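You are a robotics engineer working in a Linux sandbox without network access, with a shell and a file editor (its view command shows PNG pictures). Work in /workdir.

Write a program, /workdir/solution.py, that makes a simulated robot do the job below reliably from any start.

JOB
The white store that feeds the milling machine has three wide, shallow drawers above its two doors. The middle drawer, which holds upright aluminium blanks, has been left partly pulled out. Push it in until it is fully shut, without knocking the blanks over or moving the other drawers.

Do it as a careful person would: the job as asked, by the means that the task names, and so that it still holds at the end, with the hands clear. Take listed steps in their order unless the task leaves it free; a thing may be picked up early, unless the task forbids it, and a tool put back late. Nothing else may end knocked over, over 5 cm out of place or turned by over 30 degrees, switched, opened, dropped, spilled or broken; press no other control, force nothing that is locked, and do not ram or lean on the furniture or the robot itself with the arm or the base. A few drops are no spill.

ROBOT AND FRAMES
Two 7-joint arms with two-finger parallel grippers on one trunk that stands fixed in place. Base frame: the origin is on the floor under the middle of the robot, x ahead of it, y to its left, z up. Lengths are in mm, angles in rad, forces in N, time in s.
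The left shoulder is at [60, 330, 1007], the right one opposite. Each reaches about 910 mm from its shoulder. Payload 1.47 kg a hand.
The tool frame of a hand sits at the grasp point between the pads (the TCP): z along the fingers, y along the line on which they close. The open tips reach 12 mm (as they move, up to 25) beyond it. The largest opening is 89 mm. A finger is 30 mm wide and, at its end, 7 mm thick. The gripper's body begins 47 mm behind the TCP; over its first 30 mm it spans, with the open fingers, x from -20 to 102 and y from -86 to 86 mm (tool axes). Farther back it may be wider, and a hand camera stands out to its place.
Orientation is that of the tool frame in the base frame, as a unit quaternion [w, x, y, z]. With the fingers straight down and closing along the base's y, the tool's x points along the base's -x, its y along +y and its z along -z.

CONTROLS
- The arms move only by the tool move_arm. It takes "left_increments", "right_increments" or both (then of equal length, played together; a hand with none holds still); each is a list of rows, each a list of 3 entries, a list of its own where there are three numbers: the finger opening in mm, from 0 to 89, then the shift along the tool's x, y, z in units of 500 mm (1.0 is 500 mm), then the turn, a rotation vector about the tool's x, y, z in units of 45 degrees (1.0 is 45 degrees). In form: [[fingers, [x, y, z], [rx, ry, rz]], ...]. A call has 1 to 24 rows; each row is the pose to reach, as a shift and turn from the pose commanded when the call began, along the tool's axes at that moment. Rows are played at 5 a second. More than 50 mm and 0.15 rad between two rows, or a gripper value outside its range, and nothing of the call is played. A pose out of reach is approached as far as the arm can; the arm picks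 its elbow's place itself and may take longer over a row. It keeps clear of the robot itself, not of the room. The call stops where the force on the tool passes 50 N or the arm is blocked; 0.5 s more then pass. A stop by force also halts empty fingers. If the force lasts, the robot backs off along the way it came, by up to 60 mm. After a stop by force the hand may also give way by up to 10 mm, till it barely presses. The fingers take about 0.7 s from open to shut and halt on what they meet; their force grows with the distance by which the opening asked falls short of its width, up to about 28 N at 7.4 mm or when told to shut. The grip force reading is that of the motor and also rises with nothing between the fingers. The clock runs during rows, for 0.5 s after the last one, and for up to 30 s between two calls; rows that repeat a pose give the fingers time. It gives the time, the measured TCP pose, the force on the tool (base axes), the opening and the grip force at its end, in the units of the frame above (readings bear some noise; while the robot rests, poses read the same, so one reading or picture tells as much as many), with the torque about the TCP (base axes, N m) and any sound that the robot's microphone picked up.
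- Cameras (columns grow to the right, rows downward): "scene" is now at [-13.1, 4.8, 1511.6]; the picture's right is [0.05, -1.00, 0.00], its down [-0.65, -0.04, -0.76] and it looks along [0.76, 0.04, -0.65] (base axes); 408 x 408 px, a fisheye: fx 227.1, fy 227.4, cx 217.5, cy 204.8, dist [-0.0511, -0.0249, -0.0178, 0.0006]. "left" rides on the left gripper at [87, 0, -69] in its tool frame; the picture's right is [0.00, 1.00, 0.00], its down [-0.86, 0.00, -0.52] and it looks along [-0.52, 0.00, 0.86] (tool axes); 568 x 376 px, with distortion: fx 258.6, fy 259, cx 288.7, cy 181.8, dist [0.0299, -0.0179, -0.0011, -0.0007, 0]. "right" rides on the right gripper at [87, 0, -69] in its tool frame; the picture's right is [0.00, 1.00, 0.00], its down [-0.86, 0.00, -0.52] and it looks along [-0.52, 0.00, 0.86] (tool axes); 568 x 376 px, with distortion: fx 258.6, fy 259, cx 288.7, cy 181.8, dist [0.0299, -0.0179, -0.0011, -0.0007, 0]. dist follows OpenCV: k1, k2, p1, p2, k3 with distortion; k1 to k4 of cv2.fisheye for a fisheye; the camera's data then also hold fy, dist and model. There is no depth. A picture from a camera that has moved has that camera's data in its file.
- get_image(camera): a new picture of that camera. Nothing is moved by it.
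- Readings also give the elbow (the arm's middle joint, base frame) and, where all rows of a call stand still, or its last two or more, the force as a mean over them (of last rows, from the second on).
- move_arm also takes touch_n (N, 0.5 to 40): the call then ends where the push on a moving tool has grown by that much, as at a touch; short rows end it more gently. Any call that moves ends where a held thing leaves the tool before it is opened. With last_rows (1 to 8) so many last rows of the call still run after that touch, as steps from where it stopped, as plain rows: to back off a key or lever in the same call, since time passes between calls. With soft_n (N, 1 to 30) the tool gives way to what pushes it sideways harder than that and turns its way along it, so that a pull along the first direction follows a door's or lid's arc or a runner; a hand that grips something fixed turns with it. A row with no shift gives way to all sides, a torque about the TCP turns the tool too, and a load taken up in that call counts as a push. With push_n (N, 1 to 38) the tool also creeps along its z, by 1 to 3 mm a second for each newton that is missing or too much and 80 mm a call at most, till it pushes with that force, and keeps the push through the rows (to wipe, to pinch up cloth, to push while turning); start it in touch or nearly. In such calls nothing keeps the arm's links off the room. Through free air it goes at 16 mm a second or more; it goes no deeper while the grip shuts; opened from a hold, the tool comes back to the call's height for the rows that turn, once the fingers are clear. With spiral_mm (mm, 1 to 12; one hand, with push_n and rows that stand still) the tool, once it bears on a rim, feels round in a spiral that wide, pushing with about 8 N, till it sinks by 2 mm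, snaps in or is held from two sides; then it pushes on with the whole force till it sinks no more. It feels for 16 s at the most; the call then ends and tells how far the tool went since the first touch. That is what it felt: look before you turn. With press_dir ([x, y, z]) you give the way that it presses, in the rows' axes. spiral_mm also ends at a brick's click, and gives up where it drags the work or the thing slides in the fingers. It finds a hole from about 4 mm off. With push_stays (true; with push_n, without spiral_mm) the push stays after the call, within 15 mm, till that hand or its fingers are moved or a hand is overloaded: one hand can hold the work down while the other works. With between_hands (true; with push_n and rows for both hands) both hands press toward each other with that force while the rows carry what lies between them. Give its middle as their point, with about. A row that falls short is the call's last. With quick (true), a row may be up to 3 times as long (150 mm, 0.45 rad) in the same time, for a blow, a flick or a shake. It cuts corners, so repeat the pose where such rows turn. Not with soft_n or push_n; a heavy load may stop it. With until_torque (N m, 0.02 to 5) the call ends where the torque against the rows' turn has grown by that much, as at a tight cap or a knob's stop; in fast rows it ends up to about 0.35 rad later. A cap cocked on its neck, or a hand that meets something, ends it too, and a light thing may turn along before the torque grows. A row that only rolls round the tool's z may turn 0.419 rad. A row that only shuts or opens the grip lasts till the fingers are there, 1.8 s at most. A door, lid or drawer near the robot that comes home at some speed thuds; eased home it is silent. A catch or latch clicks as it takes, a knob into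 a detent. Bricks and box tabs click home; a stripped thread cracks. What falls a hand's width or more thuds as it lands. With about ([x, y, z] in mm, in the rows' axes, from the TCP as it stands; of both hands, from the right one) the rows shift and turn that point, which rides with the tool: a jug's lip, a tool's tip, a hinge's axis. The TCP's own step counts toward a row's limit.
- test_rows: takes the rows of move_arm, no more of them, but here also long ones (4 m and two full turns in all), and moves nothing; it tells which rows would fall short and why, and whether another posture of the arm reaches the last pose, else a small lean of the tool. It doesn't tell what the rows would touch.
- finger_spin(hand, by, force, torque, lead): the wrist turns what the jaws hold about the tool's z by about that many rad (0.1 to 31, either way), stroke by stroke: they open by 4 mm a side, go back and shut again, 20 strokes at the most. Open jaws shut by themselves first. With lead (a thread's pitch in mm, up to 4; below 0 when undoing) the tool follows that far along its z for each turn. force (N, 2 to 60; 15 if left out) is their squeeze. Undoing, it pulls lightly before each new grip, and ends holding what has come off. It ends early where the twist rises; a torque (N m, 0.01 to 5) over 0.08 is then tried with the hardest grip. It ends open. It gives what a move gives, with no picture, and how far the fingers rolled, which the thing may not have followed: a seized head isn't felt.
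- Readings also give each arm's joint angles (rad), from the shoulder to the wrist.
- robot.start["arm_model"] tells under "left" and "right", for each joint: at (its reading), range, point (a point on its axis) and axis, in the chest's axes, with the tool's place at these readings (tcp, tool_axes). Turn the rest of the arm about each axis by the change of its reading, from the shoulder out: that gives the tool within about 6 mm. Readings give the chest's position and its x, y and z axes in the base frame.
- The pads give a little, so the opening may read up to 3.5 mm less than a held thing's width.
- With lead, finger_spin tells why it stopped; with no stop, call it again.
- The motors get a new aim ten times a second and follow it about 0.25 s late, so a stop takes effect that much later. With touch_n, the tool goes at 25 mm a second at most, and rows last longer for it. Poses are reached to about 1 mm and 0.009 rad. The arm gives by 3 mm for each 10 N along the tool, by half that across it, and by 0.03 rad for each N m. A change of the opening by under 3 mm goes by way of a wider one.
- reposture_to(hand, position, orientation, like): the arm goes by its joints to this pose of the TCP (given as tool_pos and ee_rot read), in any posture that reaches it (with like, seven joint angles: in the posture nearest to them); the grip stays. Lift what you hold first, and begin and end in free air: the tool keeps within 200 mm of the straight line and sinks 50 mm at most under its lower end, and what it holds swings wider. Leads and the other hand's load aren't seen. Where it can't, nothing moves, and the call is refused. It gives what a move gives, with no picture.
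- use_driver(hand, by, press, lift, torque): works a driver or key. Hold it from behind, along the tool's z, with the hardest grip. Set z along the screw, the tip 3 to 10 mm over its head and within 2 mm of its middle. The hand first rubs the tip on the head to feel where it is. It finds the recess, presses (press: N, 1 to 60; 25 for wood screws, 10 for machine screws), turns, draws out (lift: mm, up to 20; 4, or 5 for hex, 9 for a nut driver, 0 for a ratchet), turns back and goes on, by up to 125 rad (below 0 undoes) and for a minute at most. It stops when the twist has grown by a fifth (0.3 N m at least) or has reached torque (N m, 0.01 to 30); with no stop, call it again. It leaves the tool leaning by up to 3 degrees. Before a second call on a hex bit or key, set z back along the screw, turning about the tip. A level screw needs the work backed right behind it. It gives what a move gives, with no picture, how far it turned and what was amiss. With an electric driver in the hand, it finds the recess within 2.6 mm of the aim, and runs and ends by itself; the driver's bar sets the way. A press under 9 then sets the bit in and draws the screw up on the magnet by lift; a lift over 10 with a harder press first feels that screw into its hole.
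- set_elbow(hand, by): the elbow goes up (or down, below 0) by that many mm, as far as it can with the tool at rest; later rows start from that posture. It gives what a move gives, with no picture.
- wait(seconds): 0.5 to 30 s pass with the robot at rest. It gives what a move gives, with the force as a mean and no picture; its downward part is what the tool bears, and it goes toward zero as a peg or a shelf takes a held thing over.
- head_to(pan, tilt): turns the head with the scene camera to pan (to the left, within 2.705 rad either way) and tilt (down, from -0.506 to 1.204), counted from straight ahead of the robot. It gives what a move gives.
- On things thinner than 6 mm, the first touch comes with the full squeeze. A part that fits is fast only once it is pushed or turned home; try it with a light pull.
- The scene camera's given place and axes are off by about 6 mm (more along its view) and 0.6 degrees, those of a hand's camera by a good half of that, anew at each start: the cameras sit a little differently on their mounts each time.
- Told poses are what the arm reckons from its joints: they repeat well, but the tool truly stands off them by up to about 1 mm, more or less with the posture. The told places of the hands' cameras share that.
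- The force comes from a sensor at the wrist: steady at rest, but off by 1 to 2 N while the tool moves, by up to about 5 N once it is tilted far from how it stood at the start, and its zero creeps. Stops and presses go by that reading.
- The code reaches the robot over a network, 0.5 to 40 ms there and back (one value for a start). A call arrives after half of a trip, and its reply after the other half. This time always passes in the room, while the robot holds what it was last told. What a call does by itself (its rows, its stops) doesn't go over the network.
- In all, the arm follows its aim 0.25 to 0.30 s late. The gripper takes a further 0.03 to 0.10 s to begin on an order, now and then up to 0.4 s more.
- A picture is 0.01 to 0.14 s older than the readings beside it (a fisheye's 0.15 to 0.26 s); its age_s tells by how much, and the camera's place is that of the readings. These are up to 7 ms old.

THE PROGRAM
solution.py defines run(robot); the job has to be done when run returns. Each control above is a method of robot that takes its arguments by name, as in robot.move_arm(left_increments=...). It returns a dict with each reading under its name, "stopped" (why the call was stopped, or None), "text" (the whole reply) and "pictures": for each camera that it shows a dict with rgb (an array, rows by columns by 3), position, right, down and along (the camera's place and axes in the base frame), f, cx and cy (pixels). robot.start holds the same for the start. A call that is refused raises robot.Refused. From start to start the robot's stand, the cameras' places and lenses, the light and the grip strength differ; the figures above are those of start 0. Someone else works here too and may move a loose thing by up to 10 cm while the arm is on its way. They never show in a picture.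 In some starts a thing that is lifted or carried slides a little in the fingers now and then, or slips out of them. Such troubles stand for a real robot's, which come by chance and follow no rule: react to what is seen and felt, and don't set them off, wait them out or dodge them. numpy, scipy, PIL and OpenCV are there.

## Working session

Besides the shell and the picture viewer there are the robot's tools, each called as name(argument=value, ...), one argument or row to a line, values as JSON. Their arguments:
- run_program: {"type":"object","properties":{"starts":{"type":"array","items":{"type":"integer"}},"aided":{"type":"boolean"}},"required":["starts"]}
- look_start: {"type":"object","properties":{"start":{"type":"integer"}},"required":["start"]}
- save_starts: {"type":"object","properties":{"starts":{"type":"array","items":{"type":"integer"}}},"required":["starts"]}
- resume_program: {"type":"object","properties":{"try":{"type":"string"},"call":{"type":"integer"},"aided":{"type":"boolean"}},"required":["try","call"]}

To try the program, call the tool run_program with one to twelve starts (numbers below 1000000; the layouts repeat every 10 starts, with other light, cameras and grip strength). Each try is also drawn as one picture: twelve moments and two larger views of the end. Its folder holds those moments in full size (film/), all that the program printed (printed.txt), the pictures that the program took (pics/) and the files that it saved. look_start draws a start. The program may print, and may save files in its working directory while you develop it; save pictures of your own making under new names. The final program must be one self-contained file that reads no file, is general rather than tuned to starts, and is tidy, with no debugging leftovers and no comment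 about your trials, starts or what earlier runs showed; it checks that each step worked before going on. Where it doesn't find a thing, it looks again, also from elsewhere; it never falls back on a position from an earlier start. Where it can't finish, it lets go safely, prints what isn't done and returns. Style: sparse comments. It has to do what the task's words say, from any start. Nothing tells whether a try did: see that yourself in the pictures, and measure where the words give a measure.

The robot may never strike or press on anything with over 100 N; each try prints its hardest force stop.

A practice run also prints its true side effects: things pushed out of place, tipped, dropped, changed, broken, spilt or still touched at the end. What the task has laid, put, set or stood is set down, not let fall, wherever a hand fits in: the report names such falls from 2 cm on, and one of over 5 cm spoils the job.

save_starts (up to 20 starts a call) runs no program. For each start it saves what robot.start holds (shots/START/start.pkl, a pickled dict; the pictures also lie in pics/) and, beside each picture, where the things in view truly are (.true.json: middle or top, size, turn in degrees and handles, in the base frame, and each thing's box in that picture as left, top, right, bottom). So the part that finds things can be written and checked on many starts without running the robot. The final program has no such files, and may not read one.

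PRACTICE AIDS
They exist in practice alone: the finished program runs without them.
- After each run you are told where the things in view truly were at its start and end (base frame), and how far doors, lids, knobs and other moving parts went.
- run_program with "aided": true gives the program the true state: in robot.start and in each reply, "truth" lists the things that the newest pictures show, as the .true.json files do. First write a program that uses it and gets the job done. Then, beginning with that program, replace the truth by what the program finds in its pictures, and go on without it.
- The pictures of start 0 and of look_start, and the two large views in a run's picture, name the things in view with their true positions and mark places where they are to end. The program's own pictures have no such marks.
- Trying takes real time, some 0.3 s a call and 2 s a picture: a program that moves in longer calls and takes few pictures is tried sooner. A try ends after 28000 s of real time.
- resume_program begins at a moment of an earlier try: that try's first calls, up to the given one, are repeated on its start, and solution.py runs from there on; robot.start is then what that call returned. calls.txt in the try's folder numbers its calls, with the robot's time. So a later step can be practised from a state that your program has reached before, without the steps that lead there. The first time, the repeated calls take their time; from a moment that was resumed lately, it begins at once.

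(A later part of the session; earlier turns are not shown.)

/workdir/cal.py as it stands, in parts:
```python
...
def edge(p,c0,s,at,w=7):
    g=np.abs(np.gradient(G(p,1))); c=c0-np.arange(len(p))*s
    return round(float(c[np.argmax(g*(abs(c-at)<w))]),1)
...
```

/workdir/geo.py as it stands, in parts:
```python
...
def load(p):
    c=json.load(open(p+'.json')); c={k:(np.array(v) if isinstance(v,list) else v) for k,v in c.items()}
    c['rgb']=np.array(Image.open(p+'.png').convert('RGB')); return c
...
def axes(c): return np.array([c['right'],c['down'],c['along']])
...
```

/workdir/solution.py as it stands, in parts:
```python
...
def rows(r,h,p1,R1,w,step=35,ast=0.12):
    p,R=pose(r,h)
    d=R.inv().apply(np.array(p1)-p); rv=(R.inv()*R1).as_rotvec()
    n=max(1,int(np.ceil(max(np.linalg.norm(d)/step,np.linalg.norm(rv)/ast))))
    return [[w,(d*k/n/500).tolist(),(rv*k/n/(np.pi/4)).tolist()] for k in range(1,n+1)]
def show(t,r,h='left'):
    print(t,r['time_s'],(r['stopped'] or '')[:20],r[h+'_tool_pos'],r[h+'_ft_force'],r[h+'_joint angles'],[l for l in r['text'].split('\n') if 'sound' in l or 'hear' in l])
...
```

```bash
cd /workdir; cat > det.py <<'EOF'
import itertools

import cv2
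import numpy as np
from scipy.spatial.transform import Rotation

# A drawer front and its notched plate, in mm.
FRONT_W, FRONT_H = 665.0, 97.0
PLATE_W, PLATE_H = 94.5, 42.5
NOTCH_W = 26.0
SCREW_APART, SCREW_DOWN = 73.5, 19.0
MIN_FIT = 0.0

# What shows where: (kind, mm to the right, mm down) from the middle of a front's top edge.
HALF_FRONT = [
    ("level", [60, 85, 110], [0]),
    ("level", [20, 70, 120], [FRONT_H]),
    ("level", [10, 25, 40], [PLATE_H]),
    ("upright", [PLATE_W / 2], [10, 22, 34]),
    ("upright", [NOTCH_W / 2], [8, 16]),
    ("spot", [SCREW_APART / 2 - 2, SCREW_APART / 2 + 2], [SCREW_DOWN - 2, SCREW_DOWN + 2]),
    ("plain", [65, 100], [15, 32, 50]),
    ("plain", [15, 70], [62, 73, 84]),
]
FRONT = [(kind, np.array(list(itertools.product(sign * np.array(sides), downs))))
         for kind, sides, downs in HALF_FRONT for sign in (-1, 1)]
LEFT_END = [("brighter", np.array([(-FRONT_W / 2, down) for down in (10, 20, 30, 40)]))] * 2


def project(pic, points):
    """Pixels of base-frame points; -1 for those outside the lens's field."""
    q = (points - pic["position"]) @ np.array([pic["right"], pic["down"], pic["along"]]).T
    depth = np.maximum(q[..., 2], 1.0)
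    x, y = q[..., 0] / depth, q[..., 1] / depth
    r2, k = x * x + y * y + 1e-12, pic["dist"]
    if pic["model"] == "fisheye":
        t = np.arctan(np.sqrt(r2))
        s = t * np.polyval([k[3], k[2], k[1], k[0], 1], t * t) / np.sqrt(r2)
        u, v, inside = x * s, y * s, t < 1.0
    else:
        s = np.polyval([k[4], k[1], k[0], 1], r2)
        u = x * s + 2 * k[2] * x * y + k[3] * (r2 + 2 * x * x)
        v = y * s + 2 * k[3] * x * y + k[2] * (r2 + 2 * y * y)
        inside = r2 < 2.2
    return (np.where(inside, pic["f"] * u + pic["cx"], -1).astype(np.float32),
            np.where(inside, pic["fy"] * v + pic["cy"], -1).astype(np.float32))


def store_axes(yaw, roll=0.0):
    """Rows: into the store, to its left, up."""
    return Rotation.from_euler("xz", [roll, yaw]).as_matrix().T


class SquareView:
    """A picture redrawn as if taken level and square to the store, with its edge maps."""

    FOCAL, HALF, UNSEEN = 300.0, 360, 0.3

    def __init__(self, pic, yaw, yaw_range):
        self.pic = pic
        self.grey = np.log(pic["rgb"].mean(2) + 10).astype(np.float32)
        yaw, roll = self.square_up(yaw, yaw_range)
        self.yaw, self.roll = yaw, roll
        pixels = np.arange(-self.HALF, self.HALF + 1)
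        grey, seen = self.redraw(store_axes(yaw, roll), pixels, pixels)
        rightward = np.gradient(cv2.GaussianBlur(grey, (0, 0), 0.8, sigmaY=1.8), axis=1)
        downward = np.gradient(cv2.GaussianBlur(grey, (0, 0), 2.5, sigmaY=0.8), axis=0)
        slopes = {"upright": abs(rightward), "level": abs(downward), "brighter": np.maximum(rightward, 0)}
        maps = {kind: np.where(seen, s / (s + 0.03), self.UNSEEN).astype(np.float32) for kind, s in slopes.items()}
        maps["spot"] = np.minimum(cv2.blur(maps["upright"], (3, 3)), cv2.blur(maps["level"], (3, 3)))
        maps["plain"] = np.square(1 - np.maximum(maps["upright"], maps["level"]))
        self.maps = maps

    def point(self, axes, col, row, depth):
        return self.pic["position"] + depth * (axes[0] - (col * axes[1] + row * axes[2]) / self.FOCAL)

    def redraw(self, axes, cols, rows):
        u, v = project(self.pic, self.point(axes, cols[None, :, None], rows[:, None, None], 500.0))
        height, width = self.grey.shape
        seen = (u > 2) & (v > 2) & (u < width - 3) & (v < height - 3)
        return cv2.remap(self.grey, u, v, cv2.INTER_CUBIC, borderMode=cv2.BORDER_REPLICATE), seen

    def square_up(self, yaw, yaw_range):
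        """The store's heading and the camera's roll error at which level edges line up best."""
        def sharpness(angles):
            grey, seen = self.redraw(store_axes(*angles), np.arange(-220, 221, 8), np.arange(-170, 260))
            slope = np.diff(grey, axis=0) * seen[1:] * seen[:-1]
            return np.square((slope / (abs(slope) + 0.05)).mean(1)).sum()

        roll = 0.0
        for yaws, rolls in ((np.arange(-yaw_range, yaw_range + 0.1, 1.0), np.linspace(-1.5, 1.5, 7)),
                            (np.linspace(-1, 1, 11), np.linspace(-0.4, 0.4, 9))):
            yaw, roll = max(itertools.product(yaw + np.radians(yaws), roll + np.radians(rolls)), key=sharpness)
        return yaw, roll

    def fit(self, parts, corner, size, step, depth):
        """How well a front fits (0 to 1) at each pixel of a grid; every part must show."""
        logs = 0
        for kind, offsets in parts:
            total = sum(cv2.warpAffine(self.maps[kind], np.array([[step, 0, col], [0, step, row]]), size,
                                       flags=cv2.INTER_LINEAR | cv2.WARP_INVERSE_MAP, borderValue=self.UNSEEN)
                        for col, row in corner + self.HALF + offsets * self.FOCAL / depth)
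            logs = logs + np.log(total / len(offsets) + 0.02)
        return np.exp(logs / len(parts))

    def search(self, parts, corner, size, step, depths):
        """Yields the best fits at distinct heights, each as (fit, pixel, depth)."""
        fits = np.array([self.fit(parts, corner, size, step, depth) for depth in depths])
        best = fits.max(0)
        while best.max() > MIN_FIT:
            row, col = np.unravel_index(best.argmax(), best.shape)
            depth = depths[fits[:, row, col].argmax()]
            yield best[row, col], corner + step * np.array([col, row]), depth
            reach = int(0.5 * FRONT_H * self.FOCAL / depth / step)
            best[max(0, row - reach):row + reach] = 0

    def fronts(self, corner, size, near, far):
        depths = np.exp(np.arange(np.log(near), np.log(far), 0.02))
        fronts = []
        for f0, pixel, d0 in itertools.islice(self.search(FRONT, np.array(corner), size, 1.0, depths), 4):
            fine = d0 * (1 + np.arange(-0.05, 0.05, 0.002))
            for f, pixel, depth in itertools.islice(self.search(FRONT + LEFT_END, pixel - 2, (17, 17), 0.25, fine), 1):
                fronts.append((f0, f, self.point(store_axes(self.yaw), *pixel, depth), d0 - depth))
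        return fronts
EOF
cat > ev.py <<'EOF'
import glob,time,sys,json
from geo import load
from det import *
cv2.setNumThreads(1)
np.set_printoptions(precision=1,suppress=True)
for s in map(int,sys.argv[1:]):
    d=json.load(open(f'shots/{s}/pics/000_scene.true.json'))['things'][0]
    T=np.array([d['handles'][0][0]+1,d['centre'][1],1317])
    for f in sorted(glob.glob(f'runs/005_start{s}/pics/*.png')):
        if '/000_' in f: continue
        pic=load(f[:-4]); t=time.time()
        if 'scene' in f:
            V=SquareView(pic,0,24); yaw=V.yaw; r=V.fronts((-150,-20),(300,260),400,950)
        else:
            V=SquareView(pic,yaw,3); r=V.fronts((-70,-160),(140,320),170,480)
        print(s,f[-13:-4],'yaw %4.1f %4.1f t %.1f'%(np.degrees(V.yaw),np.degrees(V.roll),time.time()-t),' | '.join('%.2f %.2f %s %d'%(a,c,d-T,e) for a,c,d,e in r))
EOF
python3 ev.py 1 2 3 4 5 > /tmp/a.txt & python3 ev.py 6 7 8 9 11 > /tmp/b.txt; wait; cat /tmp/a.txt /tmp/b.txt
```

```text
1 002_scene yaw -0.4  0.2 t 1.6 0.73 0.74 [166.1  11.  118.4] -1 | 0.68 0.64 [-18.    6.3  11.1] 15 | 0.60 0.54 [277.7 294.4  -8.7] 15 | 0.51 0.54 [-146.1 -209.7  205.5] 5
1 /004_left yaw  0.2 -0.1 t 0.8 0.68 0.69 [159.6   3.  120.4] -7 | 0.65 0.61 [-2.6  3.1 -0.6] 0 | 0.43 0.43 [  5.5 -51.9 107.3] 0 | 0.35 0.35 [  76.5    7.7 -128.5] -3
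1 /018_left yaw  0.0 -0.1 t 0.8 0.74 0.76 [ 158.2    3.  -138.3] -5 | 0.72 0.74 [158.2   3.   -0.2] -5 | 0.67 0.68 [156.5   1.7 120.1] -11 | 0.46 0.45 [ -2.1  32.1 106.3] 3
1 020_scene yaw  0.0  0.3 t 1.3 0.72 0.73 [162.4  11.3  -3.6] -12 | 0.70 0.71 [171.2  13.1 114.5] 7 | 0.68 0.65 [ 185.2   18.1 -148.8] 39 | 0.53 0.46 [ -4.1 148.6 -19.3] -9
2 002_scene yaw -0.4 -0.5 t 1.3 0.71 0.71 [164.1   1.7 114.4] -14 | 0.66 0.58 [-21.7   1.4   7.5] 19 | 0.59 0.55 [274.2 302.4 -13.4] 1 | 0.54 0.55 [332.3   9.9 236.4] 29
2 /004_left yaw  0.0  0.0 t 0.8 0.66 0.68 [156.    2.7 119. ] -3 | 0.66 0.61 [-9.7  2.1 -0.9] 2 | 0.41 0.41 [-8.9 43.  94.4] -2 | 0.38 0.38 [  76.6   11.1 -132.6] 2
2 /018_left yaw -0.2 -0.1 t 0.8 0.75 0.76 [ 151.9    2.5 -139.6] -7 | 0.73 0.75 [152.7   3.2  -0.9] -1 | 0.70 0.72 [151.3   1.6 119.3] 0 | 0.46 0.44 [ 33.7  42.9 -56.4] 0
2 020_scene yaw -0.6 -0.4 t 1.3 0.75 0.76 [161.3   0.3  -4.9] -11 | 0.74 0.74 [162.8   0.3 114.6] 1 | 0.70 0.70 [ 165.6    0.5 -141.4] 13 | 0.55 0.46 [-14.3 160.8 -15.9] 2
3 002_scene yaw  0.0 -0.6 t 1.3 0.75 0.75 [159.2  -6.2 122.5] -1 | 0.70 0.64 [-21.8  -6.9  12.7] 15 | 0.57 0.40 [265.1 275.   -5.9] 9 | 0.50 0.50 [ 161.8 -357.8  221.3] -4
3 /004_left yaw -0.4  0.1 t 0.8 0.73 0.68 [-1.1  2.1  1.5] -1 | 0.73 0.74 [159.4   0.5 122.7] 0 | 0.40 0.41 [  4.7 -52.  108.8] 0 | 0.39 0.30 [ 271.5   32.1 -197.4] -18
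3 /016_left yaw -0.2  0.0 t 0.8 0.78 0.80 [ 159.5    1.3 -139.2] 0 | 0.74 0.77 [158.7   1.3  -3. ] 0 | 0.73 0.75 [159.5   1.3 120.2] 0 | 0.42 0.44 [ 48.4 -60.7 -58.1] -8
3 019_scene yaw -0.4 -0.5 t 1.3 0.81 0.81 [158.4  -5.    3.8] 0 | 0.75 0.76 [157.1  -5.7 125.1] 1 | 0.70 0.57 [ 222.4    2.8 -165.7] 37 | 0.57 0.44 [ 21.2 148.3 -26.7] -5
4 002_scene yaw -0.6  0.4 t 1.3 0.76 0.77 [163.4   3.6 130.2] 1 | 0.75 0.73 [4.7 5.1 7.4] 4 | 0.59 0.48 [296.  292.5  -5. ] -1 | 0.52 0.42 [-119.7   46.7  205.4] -1
4 /004_left yaw -0.2  0.3 t 0.8 0.71 0.65 [-7.5  3.3 -1.4] 0 | 0.69 0.72 [154.8   2.2 119.2] 3 | 0.43 0.42 [  1.3  38.9 106.3] 0 | 0.37 0.37 [  83.8   -5.8 -136.1] 0
4 /016_left yaw -0.2  0.3 t 0.8 0.76 0.78 [ 153.6    2.  -140.8] -2 | 0.72 0.75 [155.1   2.   -5. ] -4 | 0.69 0.72 [155.1   2.  118.9] 3 | 0.47 0.46 [ 35.4 -17.6 -56.7] -2
4 019_scene yaw -0.8  0.4 t 1.3 0.82 0.83 [162.3   5.7   8.1] 2 | 0.78 0.78 [162.2   5.7 127.9] -11 | 0.70 0.70 [ 169.2    7.2 -130.7] 25 | 0.56 0.50 [ 15.7 152.2 -22.3] -26
5 002_scene yaw  0.4  0.2 t 1.3 0.76 0.63 [ 16.9  13.1 -13.2] -20 | 0.76 0.76 [157.7  13.7 117. ] -8 | 0.59 0.53 [-161.9  100.   206.1] 4 | 0.58 0.46 [309.5 314.7 -27.1] -38
5 /004_left yaw  0.0  0.0 t 0.8 0.69 0.71 [160.5   6.3 120.8] 0 | 0.67 0.62 [-2.1  6.6 -0. ] 0 | 0.42 0.41 [  4.1 -50.4 107. ] 2 | 0.39 0.41 [ 160.4    6.6 -143. ] 6
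5 /016_left yaw -0.2  0.0 t 0.8 0.77 0.78 [ 159.1    6.5 -139.3] -5 | 0.74 0.76 [158.4   5.8  -3.4] 2 | 0.70 0.73 [159.2   5.5 119.7] 1 | 0.45 0.44 [ 38.1  34.  -56.1] -2
5 019_scene yaw  0.4  0.2 t 1.3 0.84 0.84 [156.2  12.9  -3.1] -7 | 0.77 0.76 [ 160.4   12.6 -139.3] 17 | 0.74 0.75 [157.7  12.4 117.6] -8 | 0.56 0.46 [ -2.8 175.3 -24.4] -23
6 002_scene yaw  0.6 -0.3 t 1.7 0.75 0.75 [163.5  13.5 140.6] -6 | 0.69 0.64 [ 9.  11.2 15.1] -6 | 0.56 0.43 [322.3 315.9  -3.4] -19 | 0.51 0.46 [ 404.  -416.1  232.2] -7
6 /004_left yaw -0.2 -0.3 t 0.8 0.67 0.62 [ 6.2  3.3 -4.5] 0 | 0.64 0.62 [166.7   2.  116. ] -14 | 0.44 0.43 [ -7.1 -46.7 101.8] 0 | 0.34 0.38 [ 102.1  -13.3 -181.9] -4
6 /018_left yaw -0.2 -0.3 t 0.8 0.76 0.77 [ 167.2    2.6 -144.2] -7 | 0.72 0.74 [167.3   2.6  -7.8] 0 | 0.67 0.67 [167.2   2.3 115.7] -7 | 0.47 0.45 [-10.  -44.5 101. ] -1
6 020_scene yaw  0.4 -0.3 t 1.3 0.80 0.81 [158.6  12.2  23.8] -1 | 0.78 0.78 [157.2  11.4 143.1] 0 | 0.70 0.70 [ 170.2   15.6 -116.8] 28 | 0.57 0.45 [ 10.4 153.5  -2.8] 12
7 002_scene yaw  0.0  0.9 t 1.3 0.76 0.76 [156.7   6.2 119.2] -7 | 0.72 0.70 [-4.1  4.6 -0.5] -9 | 0.61 0.47 [288.7 297.8 -16.6] 1 | 0.55 0.50 [-166.6   60.   208.2] 9
7 /004_left yaw -0.2 -0.2 t 0.8 0.71 0.73 [159.2   0.3 123.5] 0 | 0.66 0.61 [-3.   0.4  3.1] 0 | 0.44 0.44 [  2.1 -53.4 108.4] 3 | 0.42 0.46 [  64.4  -45.9 -162.4] -3
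7 /016_left yaw  0.2 -0.3 t 0.8 0.75 0.76 [159.5   1.    1.2] -6 | 0.74 0.76 [ 159.6    1.  -137. ] 0 | 0.70 0.72 [161.1   1.3 123.5] 0 | 0.47 0.46 [ 51.9 -16.3 -59.7] 0
7 019_scene yaw -0.2  0.9 t 1.3 0.81 0.82 [155.5   7.1  -1.2] 8 | 0.76 0.77 [159.9   8.3 117.5] 4 | 0.72 0.72 [ 160.7    8.4 -138.2] 33 | 0.59 0.46 [  1.1 153.1 -23.9] -14
8 002_scene yaw -0.2 -0.3 t 1.3 0.77 0.56 [ 16.2   4.6 -12.2] -19 | 0.76 0.77 [155.3   4.9 118. ] 8 | 0.54 0.48 [291.4 317.  -21.5] 17 | 0.54 0.48 [-164.5   96.3  208.6] 0
8 /004_left yaw -0.4 -0.4 t 0.8 0.75 0.77 [164.8   4.3 123.6] 2 | 0.75 0.70 [3.4 5.3 1.6] -1 | 0.44 0.44 [ 12.1 -44.8  99.6] -1 | 0.41 0.44 [ 164.8    4.3 -138.6] 2
8 /018_left yaw -0.4 -0.3 t 0.8 0.80 0.81 [ 164.3    4.1 -137. ] 2 | 0.78 0.80 [162.8   4.1   0.1] -3 | 0.76 0.78 [162.8   4.4 123. ] 3 | 0.43 0.42 [ 48.7 -10.6 -57.1] 1
8 020_scene yaw -0.2 -0.3 t 1.3 0.83 0.84 [151.    4.7  -1.3] -1 | 0.77 0.78 [155.3   5.6 117.4] -5 | 0.75 0.75 [ 157.3    5.7 -139.3] 36 | 0.57 0.46 [-12.5 164.9 -16.4] -11
9 002_scene yaw -0.2 -0.1 t 1.3 0.77 0.76 [162.3   3.  128.9] -4 | 0.71 0.69 [6.1 3.9 5. ] -12 | 0.58 0.50 [282.3 288.8  -4.4] -6 | 0.52 0.45 [ 116.5 -375.4  190. ] 1
9 /004_left yaw  0.0 -0.4 t 0.8 0.64 0.61 [-0.3  7.3 -1. ] 1 | 0.62 0.62 [157.8   5.2 118.5] -13 | 0.45 0.44 [  3.2 -46.4 106.2] 2 | 0.38 0.40 [ 142.6    8.9 -155.2] 1
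9 /018_left yaw  0.2 -0.4 t 0.8 0.72 0.74 [ 158.9    7.3 -139.2] 0 | 0.70 0.73 [160.4   7.9  -1.1] -1 | 0.64 0.66 [161.2   7.6 119.4] 5 | 0.45 0.44 [ 38.3  -7.8 -55.3] 1
9 020_scene yaw -0.2  0.0 t 1.3 0.80 0.81 [160.8   2.9   9.8] -2 | 0.72 0.73 [162.2   2.5 128.9] -4 | 0.67 0.66 [ 175.5    6.  -132.9] 24 | 0.62 0.46 [ 20.4 148.9 -17.3] -5
11 002_scene yaw -0.6 -0.9 t 1.3 0.76 0.67 [-26.4   6.6  14.1] 13 | 0.75 0.76 [160.5  10.6 121.8] -10 | 0.60 0.51 [297.9 304.2 -16.6] -3 | 0.55 0.50 [208.2   3.6 250.8] 17
11 /004_left yaw  0.0  0.1 t 0.8 0.71 0.66 [-0.   3.4 -1.9] 0 | 0.71 0.73 [161.    3.  116.8] -2 | 0.42 0.41 [  0.9 -46.1 104.7] 0 | 0.39 0.40 [ 162.1    4.3 -145.2] 20
11 /018_left yaw  0.2  0.2 t 0.8 0.78 0.79 [ 160.3    3.5 -141.3] -1 | 0.76 0.78 [161.1   3.5  -2.4] -2 | 0.70 0.73 [161.9   3.5 118.4] -3 | 0.44 0.43 [ -2.4 -43.  104.4] 0
11 020_scene yaw -0.6 -0.8 t 1.3 0.81 0.82 [151.9   7.6   4.3] -1 | 0.77 0.77 [156.2  10.  123. ] -5 | 0.71 0.72 [ 160.3   11.1 -135.3] 19 | 0.54 0.44 [-31.8 134.   -5.4] -22
```

```bash
cd /workdir; cat > solution.py <<'EOF'
"""Pushes the store's middle drawer shut with the closed fingertips."""
import itertools
from collections import namedtuple

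import cv2
import numpy as np
from scipy.spatial.transform import Rotation

# A drawer front and its notched plate, in mm.
FRONT_W, FRONT_H = 665.0, 97.0
PLATE_W, PLATE_H = 94.5, 42.5
NOTCH_W = 26.0
SCREW_APART, SCREW_DOWN = 73.5, 19.0
TOP_TO_MIDDLE = 120.0

# What shows where: (kind, mm sideways, mm down) from the middle of a front's top edge.
HALF_FRONT = [
    ("level", [60, 85, 110], [0]),
    ("level", [20, 70, 120], [FRONT_H]),
    ("level", [10, 25, 40], [PLATE_H]),
    ("upright", [PLATE_W / 2], [10, 22, 34]),
    ("upright", [NOTCH_W / 2], [8, 16]),
    ("spot", [SCREW_APART / 2 - 2, SCREW_APART / 2 + 2], [SCREW_DOWN - 2, SCREW_DOWN + 2]),
    ("plain", [65, 100], [15, 32, 50]),
    ("plain", [15, 70], [62, 73, 84]),
]
FRONT = [(kind, np.array(list(itertools.product(sign * np.array(sides), downs))))
         for kind, sides, downs in HALF_FRONT for sign in (-1, 1)]
LEFT_END = [("brighter", np.array([(-FRONT_W / 2, down), (-FRONT_W / 2, down + 10)])) for down in (10, 30)]
MIN_FIT = 0.53

OPEN, SHUT = 89, 0
FINGERTIP = 25.0
STANDOFF = 30.0
EASE_ZONE = 12.0
FLUSH = 3.5
PUSH_LIMITS = (20.0, 28.0, 35.0)
MAX_ROWS, ROWS_PER_S = 24, 5

# Tool orientations in the store's axes: fingers level, and hand camera level.
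PUSHING = Rotation.from_euler("y", np.pi / 2)
LOOKING = Rotation.from_euler("y", np.pi / 2 + 0.54)


class Failed(Exception):
    pass


class Drawer(namedtuple("Drawer", "edge gap yaw")):
    """The middle of its front's top edge, how far it stands out, and the heading it slides in."""

    def place(self, inward, left, up):
        return self.edge + np.array([inward, left, up]) @ store_axes(self.yaw)

    def facing(self, orientation):
        return Rotation.from_euler("z", self.yaw) * orientation

    def look_pose(self):
        return self.place(-115, 0, 28), self.facing(LOOKING)

    def push_pose(self, inward):
        return self.place(inward - FINGERTIP, 0, -(PLATE_H + FRONT_H) / 2), self.facing(PUSHING)


def store_axes(yaw, roll=0.0):
    """Rows: into the store, to its left, up."""
    return Rotation.from_euler("xz", [roll, yaw]).as_matrix().T


def project(pic, points):
    """Pixels of base-frame points; -1 for those outside the lens's field."""
    q = (points - pic["position"]) @ np.array([pic["right"], pic["down"], pic["along"]]).T
    depth = np.maximum(q[..., 2], 1.0)
    x, y = q[..., 0] / depth, q[..., 1] / depth
    r2, k = x * x + y * y + 1e-12, pic["dist"]
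    if pic["model"] == "fisheye":
        t = np.arctan(np.sqrt(r2))
        s = t * np.polyval([k[3], k[2], k[1], k[0], 1], t * t) / np.sqrt(r2)
        u, v, inside = x * s, y * s, t < 1.0
    else:
        s = np.polyval([k[4], k[1], k[0], 1], r2)
        u = x * s + 2 * k[2] * x * y + k[3] * (r2 + 2 * x * x)
        v = y * s + 2 * k[3] * x * y + k[2] * (r2 + 2 * y * y)
        inside = r2 < 2.2
    return (np.where(inside, pic["f"] * u + pic["cx"], -1).astype(np.float32),
            np.where(inside, pic["fy"] * v + pic["cy"], -1).astype(np.float32))


class SquareView:
    """A picture redrawn as if taken level and square to the store, with its edge maps."""

    FOCAL, HALF, UNSEEN = 300.0, 460, 0.3

    def __init__(self, pic, yaw, yaw_range):
        self.pic = pic
        self.grey = np.log(pic["rgb"].mean(2) + 10).astype(np.float32)
        self.yaw, roll = self.square_up(yaw, yaw_range)
        pixels = np.arange(-self.HALF, self.HALF + 1)
        grey, seen = self.redraw(store_axes(self.yaw, roll), pixels, pixels)
        rightward = np.gradient(cv2.GaussianBlur(grey, (0, 0), 0.8, sigmaY=1.8), axis=1)
        downward = np.gradient(cv2.GaussianBlur(grey, (0, 0), 2.5, sigmaY=0.8), axis=0)
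        slopes = {"upright": abs(rightward), "level": abs(downward), "brighter": np.maximum(rightward, 0)}
        maps = {kind: np.where(seen, s / (s + 0.03), self.UNSEEN).astype(np.float32) for kind, s in slopes.items()}
        maps["spot"] = np.minimum(cv2.blur(maps["upright"], (3, 3)), cv2.blur(maps["level"], (3, 3)))
        maps["plain"] = np.square(1 - np.maximum(maps["upright"], maps["level"]))
        self.maps = maps

    def point(self, axes, col, row, depth):
        return self.pic["position"] + depth * (axes[0] - (col * axes[1] + row * axes[2]) / self.FOCAL)

    def redraw(self, axes, cols, rows):
        u, v = project(self.pic, self.point(axes, cols[None, :, None], rows[:, None, None], 500.0))
        height, width = self.grey.shape
        seen = (u > 2) & (v > 2) & (u < width - 3) & (v < height - 3)
        return cv2.remap(self.grey, u, v, cv2.INTER_CUBIC, borderMode=cv2.BORDER_REPLICATE), seen

    def square_up(self, yaw, yaw_range):
        """The store's heading and the camera's roll error at which level edges line up best."""
        def sharpness(angles):
            grey, seen = self.redraw(store_axes(*angles), np.arange(-220, 221, 8), np.arange(-170, 260))
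            slope = np.diff(grey, axis=0) * seen[1:] * seen[:-1]
            return np.square((slope / (abs(slope) + 0.05)).mean(1)).sum()

        roll = 0.0
        for yaws, rolls in ((np.arange(-yaw_range, yaw_range + 1), np.linspace(-1.5, 1.5, 7)),
                            (np.linspace(-1, 1, 11), np.linspace(-0.4, 0.4, 9))):
            yaw, roll = max(itertools.product(yaw + np.radians(yaws), roll + np.radians(rolls)), key=sharpness)
        return yaw, roll

    def fit(self, parts, corner, size, step, depth):
        """How well a front fits (0 to 1) at each pixel of a grid; every part must show."""
        logs = 0
        for kind, offsets in parts:
            total = sum(cv2.warpAffine(self.maps[kind], np.array([[step, 0, col], [0, step, row]]), size,
                                       flags=cv2.INTER_LINEAR | cv2.WARP_INVERSE_MAP, borderValue=self.UNSEEN)
                        for col, row in corner + self.HALF + offsets * self.FOCAL / depth)
            logs = logs + np.log(total / len(offsets) + 0.02)
        return np.exp(logs / len(parts))

    def search(self, parts, corner, size, step, depths):
        """Yields distinct fits, the best first, each as (fit, pixel, depth)."""
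        fits = np.array([self.fit(parts, corner, size, step, depth) for depth in depths])
        best = fits.max(0)
        while best.max() > 0:
            row, col = np.unravel_index(best.argmax(), best.shape)
            depth = depths[fits[:, row, col].argmax()]
            yield best[row, col], corner + step * np.array([col, row]), depth
            reach = int(0.6 * FRONT_H * self.FOCAL / depth / step)
            best[max(0, row - reach):row + reach, max(0, col - reach):col + reach] = 0

    def fronts(self, half_size, near, far):
        """Middles of the top edges of the drawer fronts in view, the best match first."""
        depths = np.exp(np.arange(np.log(near), np.log(far), 0.02))
        size = tuple(2 * half for half in half_size)
        fronts, needed = [], MIN_FIT
        for fit, pixel, depth in self.search(FRONT, -np.array(half_size), size, 1.0, depths):
            if fit < needed:
                break
            needed = max(needed, 0.8 * fit)
            fine = depth * np.linspace(0.95, 1.05, 51)
            _, pixel, depth = next(self.search(FRONT + LEFT_END, pixel - 2, (17, 17), 0.25, fine))
            fronts.append(self.point(store_axes(self.yaw), *pixel, depth))
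        return fronts

    def middle_drawer(self, half_size, near, far, tolerance):
        """The second front from the top, measured against the shut one above it; None if not seen."""
        inward, left, _ = store_axes(self.yaw)
        fronts = self.fronts(half_size, near, far)
        stack = sorted((f for f in fronts if abs((f - fronts[0]) @ left) < 30), key=lambda f: -f[2])
        if len(stack) < 2 or abs(stack[0][2] - stack[1][2] - TOP_TO_MIDDLE) > tolerance:
            return None
        return Drawer(stack[1], (stack[0] - stack[1]) @ inward, self.yaw)


class Arm:
    def __init__(self, robot, hand, reading):
        self.robot, self.hand, self.reading = robot, hand, reading
        self.side = 1 if hand == "left" else -1
        self.force_zero = self.read("ft_force")

    def read(self, name):
        return np.array(self.reading[f"{self.hand}_{name}"])

    @property
    def position(self):
        return self.read("tool_pos")

    @property
    def rotation(self):
        return Rotation.from_quat(np.roll(self.read("ee_rot"), -1))

    @property
    def push(self):
        return (self.force_zero - self.read("ft_force")) @ self.rotation.apply([0, 0, 1])

    @property
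    def elbow_out(self):
        shoulder = self.robot.start["arm_model"][self.hand]["point"][0]
        return self.side * (self.read("elbow")[1] - shoulder[1]) > 0

    def offset(self, position, rotation):
        back = self.rotation.inv()
        return back.apply(position - self.position), (back * rotation).as_rotvec()

    @staticmethod
    def row(opening, shift, turn):
        return [opening, (shift / 500).tolist(), (turn / (np.pi / 4)).tolist()]

    def play(self, rows, **options):
        self.reading = self.robot.move_arm(**{f"{self.hand}_increments": rows}, **options)

    def reaches(self, poses):
        rows = [self.row(OPEN, *self.offset(*pose)) for pose in poses]
        return "every row is in reach" in self.robot.test_rows(**{f"{self.hand}_increments": rows})["text"]

    def go(self, position, rotation, opening):
        """Moves straight through free air and checks that the hand got there."""
        for _ in range(4):
            shift, turn = self.offset(position, rotation)
            count = int(max(np.linalg.norm(shift) / 30, np.linalg.norm(turn) / 0.1)) + 1
            rows = [self.row(opening, shift * k / count, turn * k / count) for k in range(1, count + 1)]
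            self.play((rows + rows[-1:] * 3)[:MAX_ROWS])
            if self.reading["stopped"]:
                raise Failed(f"the {self.hand} arm was stopped ({self.reading['stopped']})")
            shift, turn = self.offset(position, rotation)
            if np.linalg.norm(shift) < 5 and np.linalg.norm(turn) < 0.03:
                return
        raise Failed(f"the {self.hand} arm doesn't reach {np.round(position)}")

    def advance(self, distance, speed, limit):
        """Moves along the shut fingers; True where their push reached the limit on the way."""
        while distance > 0.1:
            stretch = min(distance, MAX_ROWS * speed / ROWS_PER_S)
            count = min(MAX_ROWS, int(np.ceil(stretch * ROWS_PER_S / speed)))
            rows = [self.row(SHUT, np.array([0, 0, stretch * k / count]), np.zeros(3)) for k in range(1, count + 1)]
            self.play(rows, touch_n=float(np.clip(limit - self.push, 2, 40)))
            if self.reading["stopped"] or self.push >= limit:
                return True
            distance -= stretch
        return False

    def back_off(self):
        self.play([self.row(SHUT, np.array([0, 0, -k * 10.0]), np.zeros(3)) for k in range(1, 7)])


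def picture(robot, camera):
    return robot.get_image(camera=camera)["pictures"][camera]


def find_from_afar(robot, arms):
    for pan, tilt in ((0.0, 0.4), (0.35, 0.25), (-0.35, 0.55)):
        robot.head_to(pan=pan, tilt=tilt)
        robot.wait(seconds=0.5)
        drawer = SquareView(picture(robot, "scene"), 0.0, 24).middle_drawer((200, 240), 350, 1000, 25)
        if drawer:
            return drawer
    for arm in arms:
        inward_look = Rotation.from_euler("z", -0.5 * arm.side) * LOOKING
        arm.go(arm.position + [-30, -60 * arm.side, 120], inward_look, OPEN)
        drawer = SquareView(picture(robot, arm.hand), 0.0, 24).middle_drawer((320, 200), 170, 800, 25)
        if drawer:
            return drawer
    raise Failed("the middle drawer wasn't found")


def choose_arm(arms, drawer):
    """Prefers an arm whose elbow points away from the trunk, then the nearer one."""
    path = [drawer.look_pose(), drawer.push_pose(-STANDOFF), drawer.push_pose(drawer.gap + 10)]
    return min(arms, key=lambda arm: (not arm.reaches(path), not arm.elbow_out, -arm.side * drawer.edge[1]))


def look_closely(robot, arm, rough):
    """Measures the drawer with the hand camera, from just before where its front stood at first."""
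    position, rotation = rough.look_pose()
    axes = store_axes(rough.yaw)
    too_near = (arm.position - position) @ axes[0]
    if too_near > 10:
        arm.go(arm.position - too_near * axes[0], arm.rotation, OPEN)
    for shift in ((0, 0, 0), (-20, 25, 20), (-20, -25, -15)):
        arm.go(position + np.array(shift) @ axes, rotation, OPEN)
        pic = picture(robot, arm.hand)
        near = (rough.edge - pic["position"]) @ axes[0]
        drawer = SquareView(pic, rough.yaw, 3).middle_drawer((90, 170), 0.7 * near, 1.3 * (near + rough.gap), 9)
        if drawer and np.linalg.norm((drawer.edge - rough.edge) @ axes[1:].T) < 60:
            return drawer
    raise Failed("the hand camera doesn't show the middle drawer")


def push_home(arm, drawer, limit):
    """Pushes below the plate and eases the drawer home; True where it came to a firm stop."""
    arm.go(*drawer.push_pose(-STANDOFF), SHUT)
    arm.force_zero = arm.read("ft_force")
    try:
        if not arm.advance(STANDOFF + 20, speed=12, limit=3.5):
            return False
        return (arm.advance(drawer.gap - EASE_ZONE, speed=20, limit=limit)
                or arm.advance(EASE_ZONE + 15, speed=2.5, limit=limit))
    finally:
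        arm.back_off()


def shut_drawer(robot):
    arms = [Arm(robot, hand, robot.start) for hand in ("left", "right")]
    rough = find_from_afar(robot, arms)
    arm = choose_arm(arms, rough)
    drawer = look_closely(robot, arm, rough)
    print(f"The middle drawer stands out by {drawer.gap:.0f} mm; pushing with the {arm.hand} hand.")
    for limit in PUSH_LIMITS:
        at_stop = push_home(arm, drawer, limit)
        drawer = look_closely(robot, arm, rough)
        if at_stop and drawer.gap < FLUSH:
            print(f"The middle drawer is shut: at its stop, and {abs(drawer.gap):.1f} mm from flush with the top one.")
            return
    raise Failed(f"it still stands out by {drawer.gap:.0f} mm")


def run(robot):
    try:
        shut_drawer(robot)
    except (Failed, robot.Refused) as trouble:
        print(f"Not done, the middle drawer isn't known to be shut: {trouble}")
EOF
cat > ev2.py <<'EOF'
import glob,time,sys,json,pickle
from geo import load
from solution import *
cv2.setNumThreads(1)
np.set_printoptions(precision=1,suppress=True)
def truth(s):
    d=json.load(open(f'shots/{s}/pics/000_scene.true.json'))['things'][0]
    return np.array([d['handles'][0][0]+1,d['centre'][1],1317])
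k=int(sys.argv[1])
for s in range(k,60,2):
    st=pickle.load(open(f'shots/{s}/start.pkl','rb')); t=time.time()
    d=SquareView(st['pictures']['scene'],0.0,24).middle_drawer((200,240),350,1000,25)
    print(s,st['head pan, tilt'],'t %.1f'%(time.time()-t),d and (d.edge-truth(s),round(float(d.gap)),round(float(np.degrees(d.yaw)),1)))
for s in [1,2,3,4,5,6,7,8,9,11][k::2]:
    for f in sorted(glob.glob(f'runs/005_start{s}/pics/*.png')):
        if '/000_' in f: continue
        pic=load(f[:-4])
        d=SquareView(pic,0.0,24).middle_drawer((200,240),350,1000,25) if 'scene' in f else SquareView(pic,0.0,3).middle_drawer((90,170),150,490,9)
        print(s,f[-13:-4],d and (d.edge-truth(s),round(float(d.gap),1),round(float(np.degrees(d.yaw)),1)))
EOF
python3 ev2.py 0 > /tmp/a.txt 2>&1 & python3 ev2.py 1 > /tmp/b.txt 2>&1; wait; cat /tmp/a.txt /tmp/b.txt
```

```text
0 [0.054, 0.709] t 3.4 (array([3.1, 4.8, 3.9]), 157, 0.0)
2 [-0.154, 0.36] t 3.0 (array([-26.8,  -0.7,   9.5]), 199, -0.4)
4 [0.096, 0.571] t 3.0 (array([6.8, 5.9, 5.7]), 159, -0.2)
6 [0.173, 0.024] t 3.0 (array([-22.8,   3.5,  27.4]), 176, 0.2)
8 [0.021, 0.709] t 3.1 (array([15.6,  6.3, -8.4]), 142, 0.2)
10 [0.047, 0.611] t 3.0 (array([ 6.3, 11.9,  4.9]), 155, 0.4)
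12 [-0.089, 0.059] t 3.0 (array([-38.6,   0.4,  13.7]), 198, -1.0)
14 [0.113, 0.511] t 3.0 (array([ 2.7,  3.5, -5.7]), 159, -0.2)
16 [0.049, 0.354] t 3.0 (array([15.1, 19.5, -9.1]), 150, 1.0)
18 [-0.182, 0.211] t 3.0 (array([-38.8,   0.3,  24.2]), 195, -0.2)
20 [0.18, 0.578] t 3.0 (array([16.8,  8.1, -6.7]), 152, 0.0)
22 [-0.084, 0.365] t 3.0 (array([-27.2,   9.6,  20. ]), 191, 0.2)
24 [-0.073, 0.346] t 2.9 (array([ 3.3, 12.2,  2.9]), 161, 0.0)
26 [0.112, 0.796] t 3.0 (array([ 8.2, 10.9, -5.1]), 147, 0.4)
28 [0.246, 0.475] t 3.0 (array([-20.5,   4.8,   8.3]), 179, -0.2)
30 [0.262, 0.182] t 2.9 (array([7.8, 5.8, 1.6]), 153, 0.4)
32 [0.084, 0.63] t 2.9 (array([-14.9,   4.3,  22.1]), 181, 0.8)
34 [0.143, 0.188] t 2.9 (array([-25.8,  -0.7,   7.4]), 177, -0.2)
36 [0.068, 0.846] t 2.9 (array([  5.5,  12.4, -12.6]), 145, 0.6)
38 [-0.003, 0.513] t 2.9 (array([-21.6,   6.3,  11.3]), 187, 0.0)
40 [-0.054, 0.632] t 2.9 (array([ 6.9, -2.6, -0.9]), 156, 0.2)
42 [0.01, 0.445] t 2.9 (array([-20.5,   0.4,  14.4]), 187, 0.0)
44 [0.077, 0.234] t 2.9 (array([-24.3,   0.8,  16.9]), 179, 0.0)
46 [0.209, 0.749] t 2.9 (array([-30.9,   2.6,  24.7]), 182, -0.2)
48 [0.145, 0.785] t 3.0 (array([-18.3,  12. ,   8.8]), 182, -0.6)
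50 [0.127, 0.517] t 3.5 (array([-19.3,   3.2,  13.3]), 178, 0.0)
52 [-0.056, 0.145] t 3.3 (array([ 12.1,   1.7, -14.4]), 144, -0.2)
54 [0.192, 0.651] t 3.5 (array([-7.7, 13.9,  6.2]), 167, 0.8)
56 [0.201, 0.784] t 3.8 (array([15.1,  7.9, -4.1]), 146, -0.2)
58 [-0.162, 0.628] t 3.5 (array([14.4, 15.4,  0.3]), 154, 0.6)
1 002_scene None
1 /004_left (array([-2.4,  3.1, -0.6]), 162.3, 0.2)
1 /018_left (array([158.5,   3.3,  -0.2]), -1.6, 0.0)
1 020_scene (array([162.5,  11.3,  -3.6]), 9.1, 0.0)
3 002_scene (array([-31.4,  -8.5,  18.5]), 190.8, 0.0)
3 /004_left (array([-1. ,  2.1,  1.3]), 159.9, -0.4)
3 /016_left (array([159. ,   1.3,  -3. ]), 0.8, -0.2)
3 019_scene (array([158.7,  -5. ,   3.7]), -1.4, -0.4)
5 002_scene (array([ 16.8,  13. , -13.1]), 141.0, 0.4)
5 /004_left (array([-1.9,  6.6, -0. ]), 161.9, 0.0)
5 /016_left (array([158. ,   5.5,  -3.4]), 1.5, -0.2)
5 019_scene (array([156.6,  13. ,  -3.2]), -0.0, 0.4)
7 002_scene (array([-2.7,  5.3, -1.5]), 159.7, 0.0)
7 /004_left (array([-2.8,  0.6,  3. ]), 162.4, -0.2)
7 /016_left (array([159.8,   1. ,   1.2]), 1.6, 0.2)
7 019_scene (array([154.5,   7. ,  -0.9]), 5.8, -0.2)
9 002_scene (array([6.1, 3.9, 5. ]), 156.4, -0.2)
9 /004_left (array([-0.6,  7.2, -1. ]), 158.9, 0.0)
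9 /018_left (array([160.7,   7.6,  -1.1]), -0.0, 0.2)
9 020_scene (array([161.1,   2.9,   9.7]), 1.4, -0.2)
1 [0.311, 0.749] t 3.4 (array([-0.5, 12.7, -5.4]), 167, 0.0)
3 [0.07, 0.122] t 2.9 (array([-22.6,  -8.3,  15.1]), 175, -0.6)
5 [-0.002, 0.147] t 2.9 (array([-33.7,   9.5,  14.1]), 191, 0.4)
7 [0.037, 0.499] t 3.0 (array([ 1.5,  5.2, -4. ]), 158, 0.4)
9 [0.108, 0.3] t 3.1 (array([11.1,  4.1,  2.9]), 151, -0.4)
11 [0.148, 0.257] t 3.0 (array([-22.2,   7.1,  12.9]), 178, -0.4)
13 [0.152, 0.464] t 3.0 (array([21.6, 12.7,  1.8]), 147, 0.2)
15 [-0.044, 0.335] t 3.0 (array([ 2.5, -0. , -4.1]), 161, -0.4)
17 [0.157, 0.155] t 3.0 (array([-8.1,  4.7,  2.5]), 157, 0.2)
19 [0.291, 0.19] t 3.0 (array([-31.9,   4.5,  24.9]), 210, -0.2)
21 [0.014, 0.737] t 3.0 (array([-1.7,  4.5, 16.3]), 157, 0.0)
23 [0.08, 0.031] t 3.0 (array([-35.8,   7. ,  18.6]), 189, 0.0)
25 [0.045, 0.319] t 3.0 (array([-36. ,   0.7,  15.6]), 191, -0.6)
27 [0.012, 0.079] t 3.1 (array([152.5,  -2.3, 116.4]), 295, -1.2)
29 [0.328, 0.445] t 3.0 (array([-34.5,  -2.2,  26.9]), 163, -0.2)
31 [0.178, 0.038] t 2.9 (array([-18.9,   9.2,   8.6]), 162, 0.0)
33 [0.227, 0.665] t 2.9 (array([-38.4,  -2.5,  15.8]), 218, 0.2)
35 [0.068, 0.449] t 2.9 (array([-35. ,   7.7,  18.5]), 189, 0.2)
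37 [0.063, 0.604] t 3.0 None
39 [-0.11, 0.536] t 2.9 (array([-1.5,  4.7,  5.5]), 157, 0.0)
41 [0.002, 0.136] t 2.9 (array([ 7.8, 11.9, -7.4]), 158, 0.0)
43 [-0.033, 0.054] t 2.9 (array([-35.6,   2.8,  16.1]), 192, -0.2)
45 [0.152, 0.321] t 2.9 (array([-25.4,   7.2,  12.7]), 182, 0.2)
47 [0.103, 0.66] t 2.9 (array([-8.3,  3.9,  3.3]), 158, 0.2)
49 [0.106, 0.593] t 3.0 (array([11.7, -2.4,  6.9]), 151, -0.4)
51 [0.113, 0.559] t 3.4 (array([-11.2,   1.9,   8.1]), 171, 0.0)
53 [-0.005, 0.571] t 3.4 (array([10.4,  3.3, -2.7]), 152, 0.0)
55 [-0.028, 0.204] t 3.4 (array([-17.7,   4.8,  13.9]), 184, 0.0)
57 [0.161, 0.602] t 3.5 (array([-8.4,  5.3,  7. ]), 169, 0.6)
59 [0.215, 0.185] t 3.4 (array([ 6. ,  0.1, -6.5]), 165, -0.4)
2 002_scene (array([-20.5,   2.4,   6.5]), 183.5, -0.4)
2 /004_left (array([-10. ,   2.1,  -0.7]), 164.7, 0.0)
2 /018_left (array([152.3,   2.9,  -0.9]), -0.0, -0.2)
2 020_scene (array([161.4,   0.3,  -5. ]), 1.8, -0.6)
4 002_scene (array([5. , 5.2, 7.3]), 157.2, -0.6)
4 /004_left (array([-7.4,  3.3, -1.4]), 162.5, -0.2)
4 /016_left (array([154.7,   2. ,  -5. ]), 0.8, -0.2)
4 019_scene (array([162.6,   5.7,   8. ]), 0.0, -0.8)
6 002_scene (array([ 6. , 10.3, 16.7]), 157.9, 0.6)
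6 /004_left (array([ 5.9,  3.3, -4.5]), 161.0, -0.2)
6 /018_left (array([167.6,   2.6,  -7.8]), -0.1, -0.2)
6 020_scene (array([158.9,  12.2,  23.7]), -1.4, 0.4)
8 002_scene (array([ 15.5,   5. , -11.9]), 138.6, -0.2)
8 /004_left (array([3.6, 5.3, 1.4]), 160.8, -0.4)
8 /018_left (array([163.1,   4.1,   0.1]), 0.0, -0.4)
8 020_scene (array([152.7,   5.4,  -1.8]), 1.6, -0.2)
11 002_scene (array([-26.2,   6.6,  14.1]), 187.0, -0.6)
11 /004_left (array([ 0.2,  3.4, -1.9]), 161.1, 0.0)
11 /018_left (array([161.4,   3.5,  -2.7]), 0.8, 0.2)
11 020_scene (array([152.2,   7.6,   4.2]), 4.3, -0.6)
```

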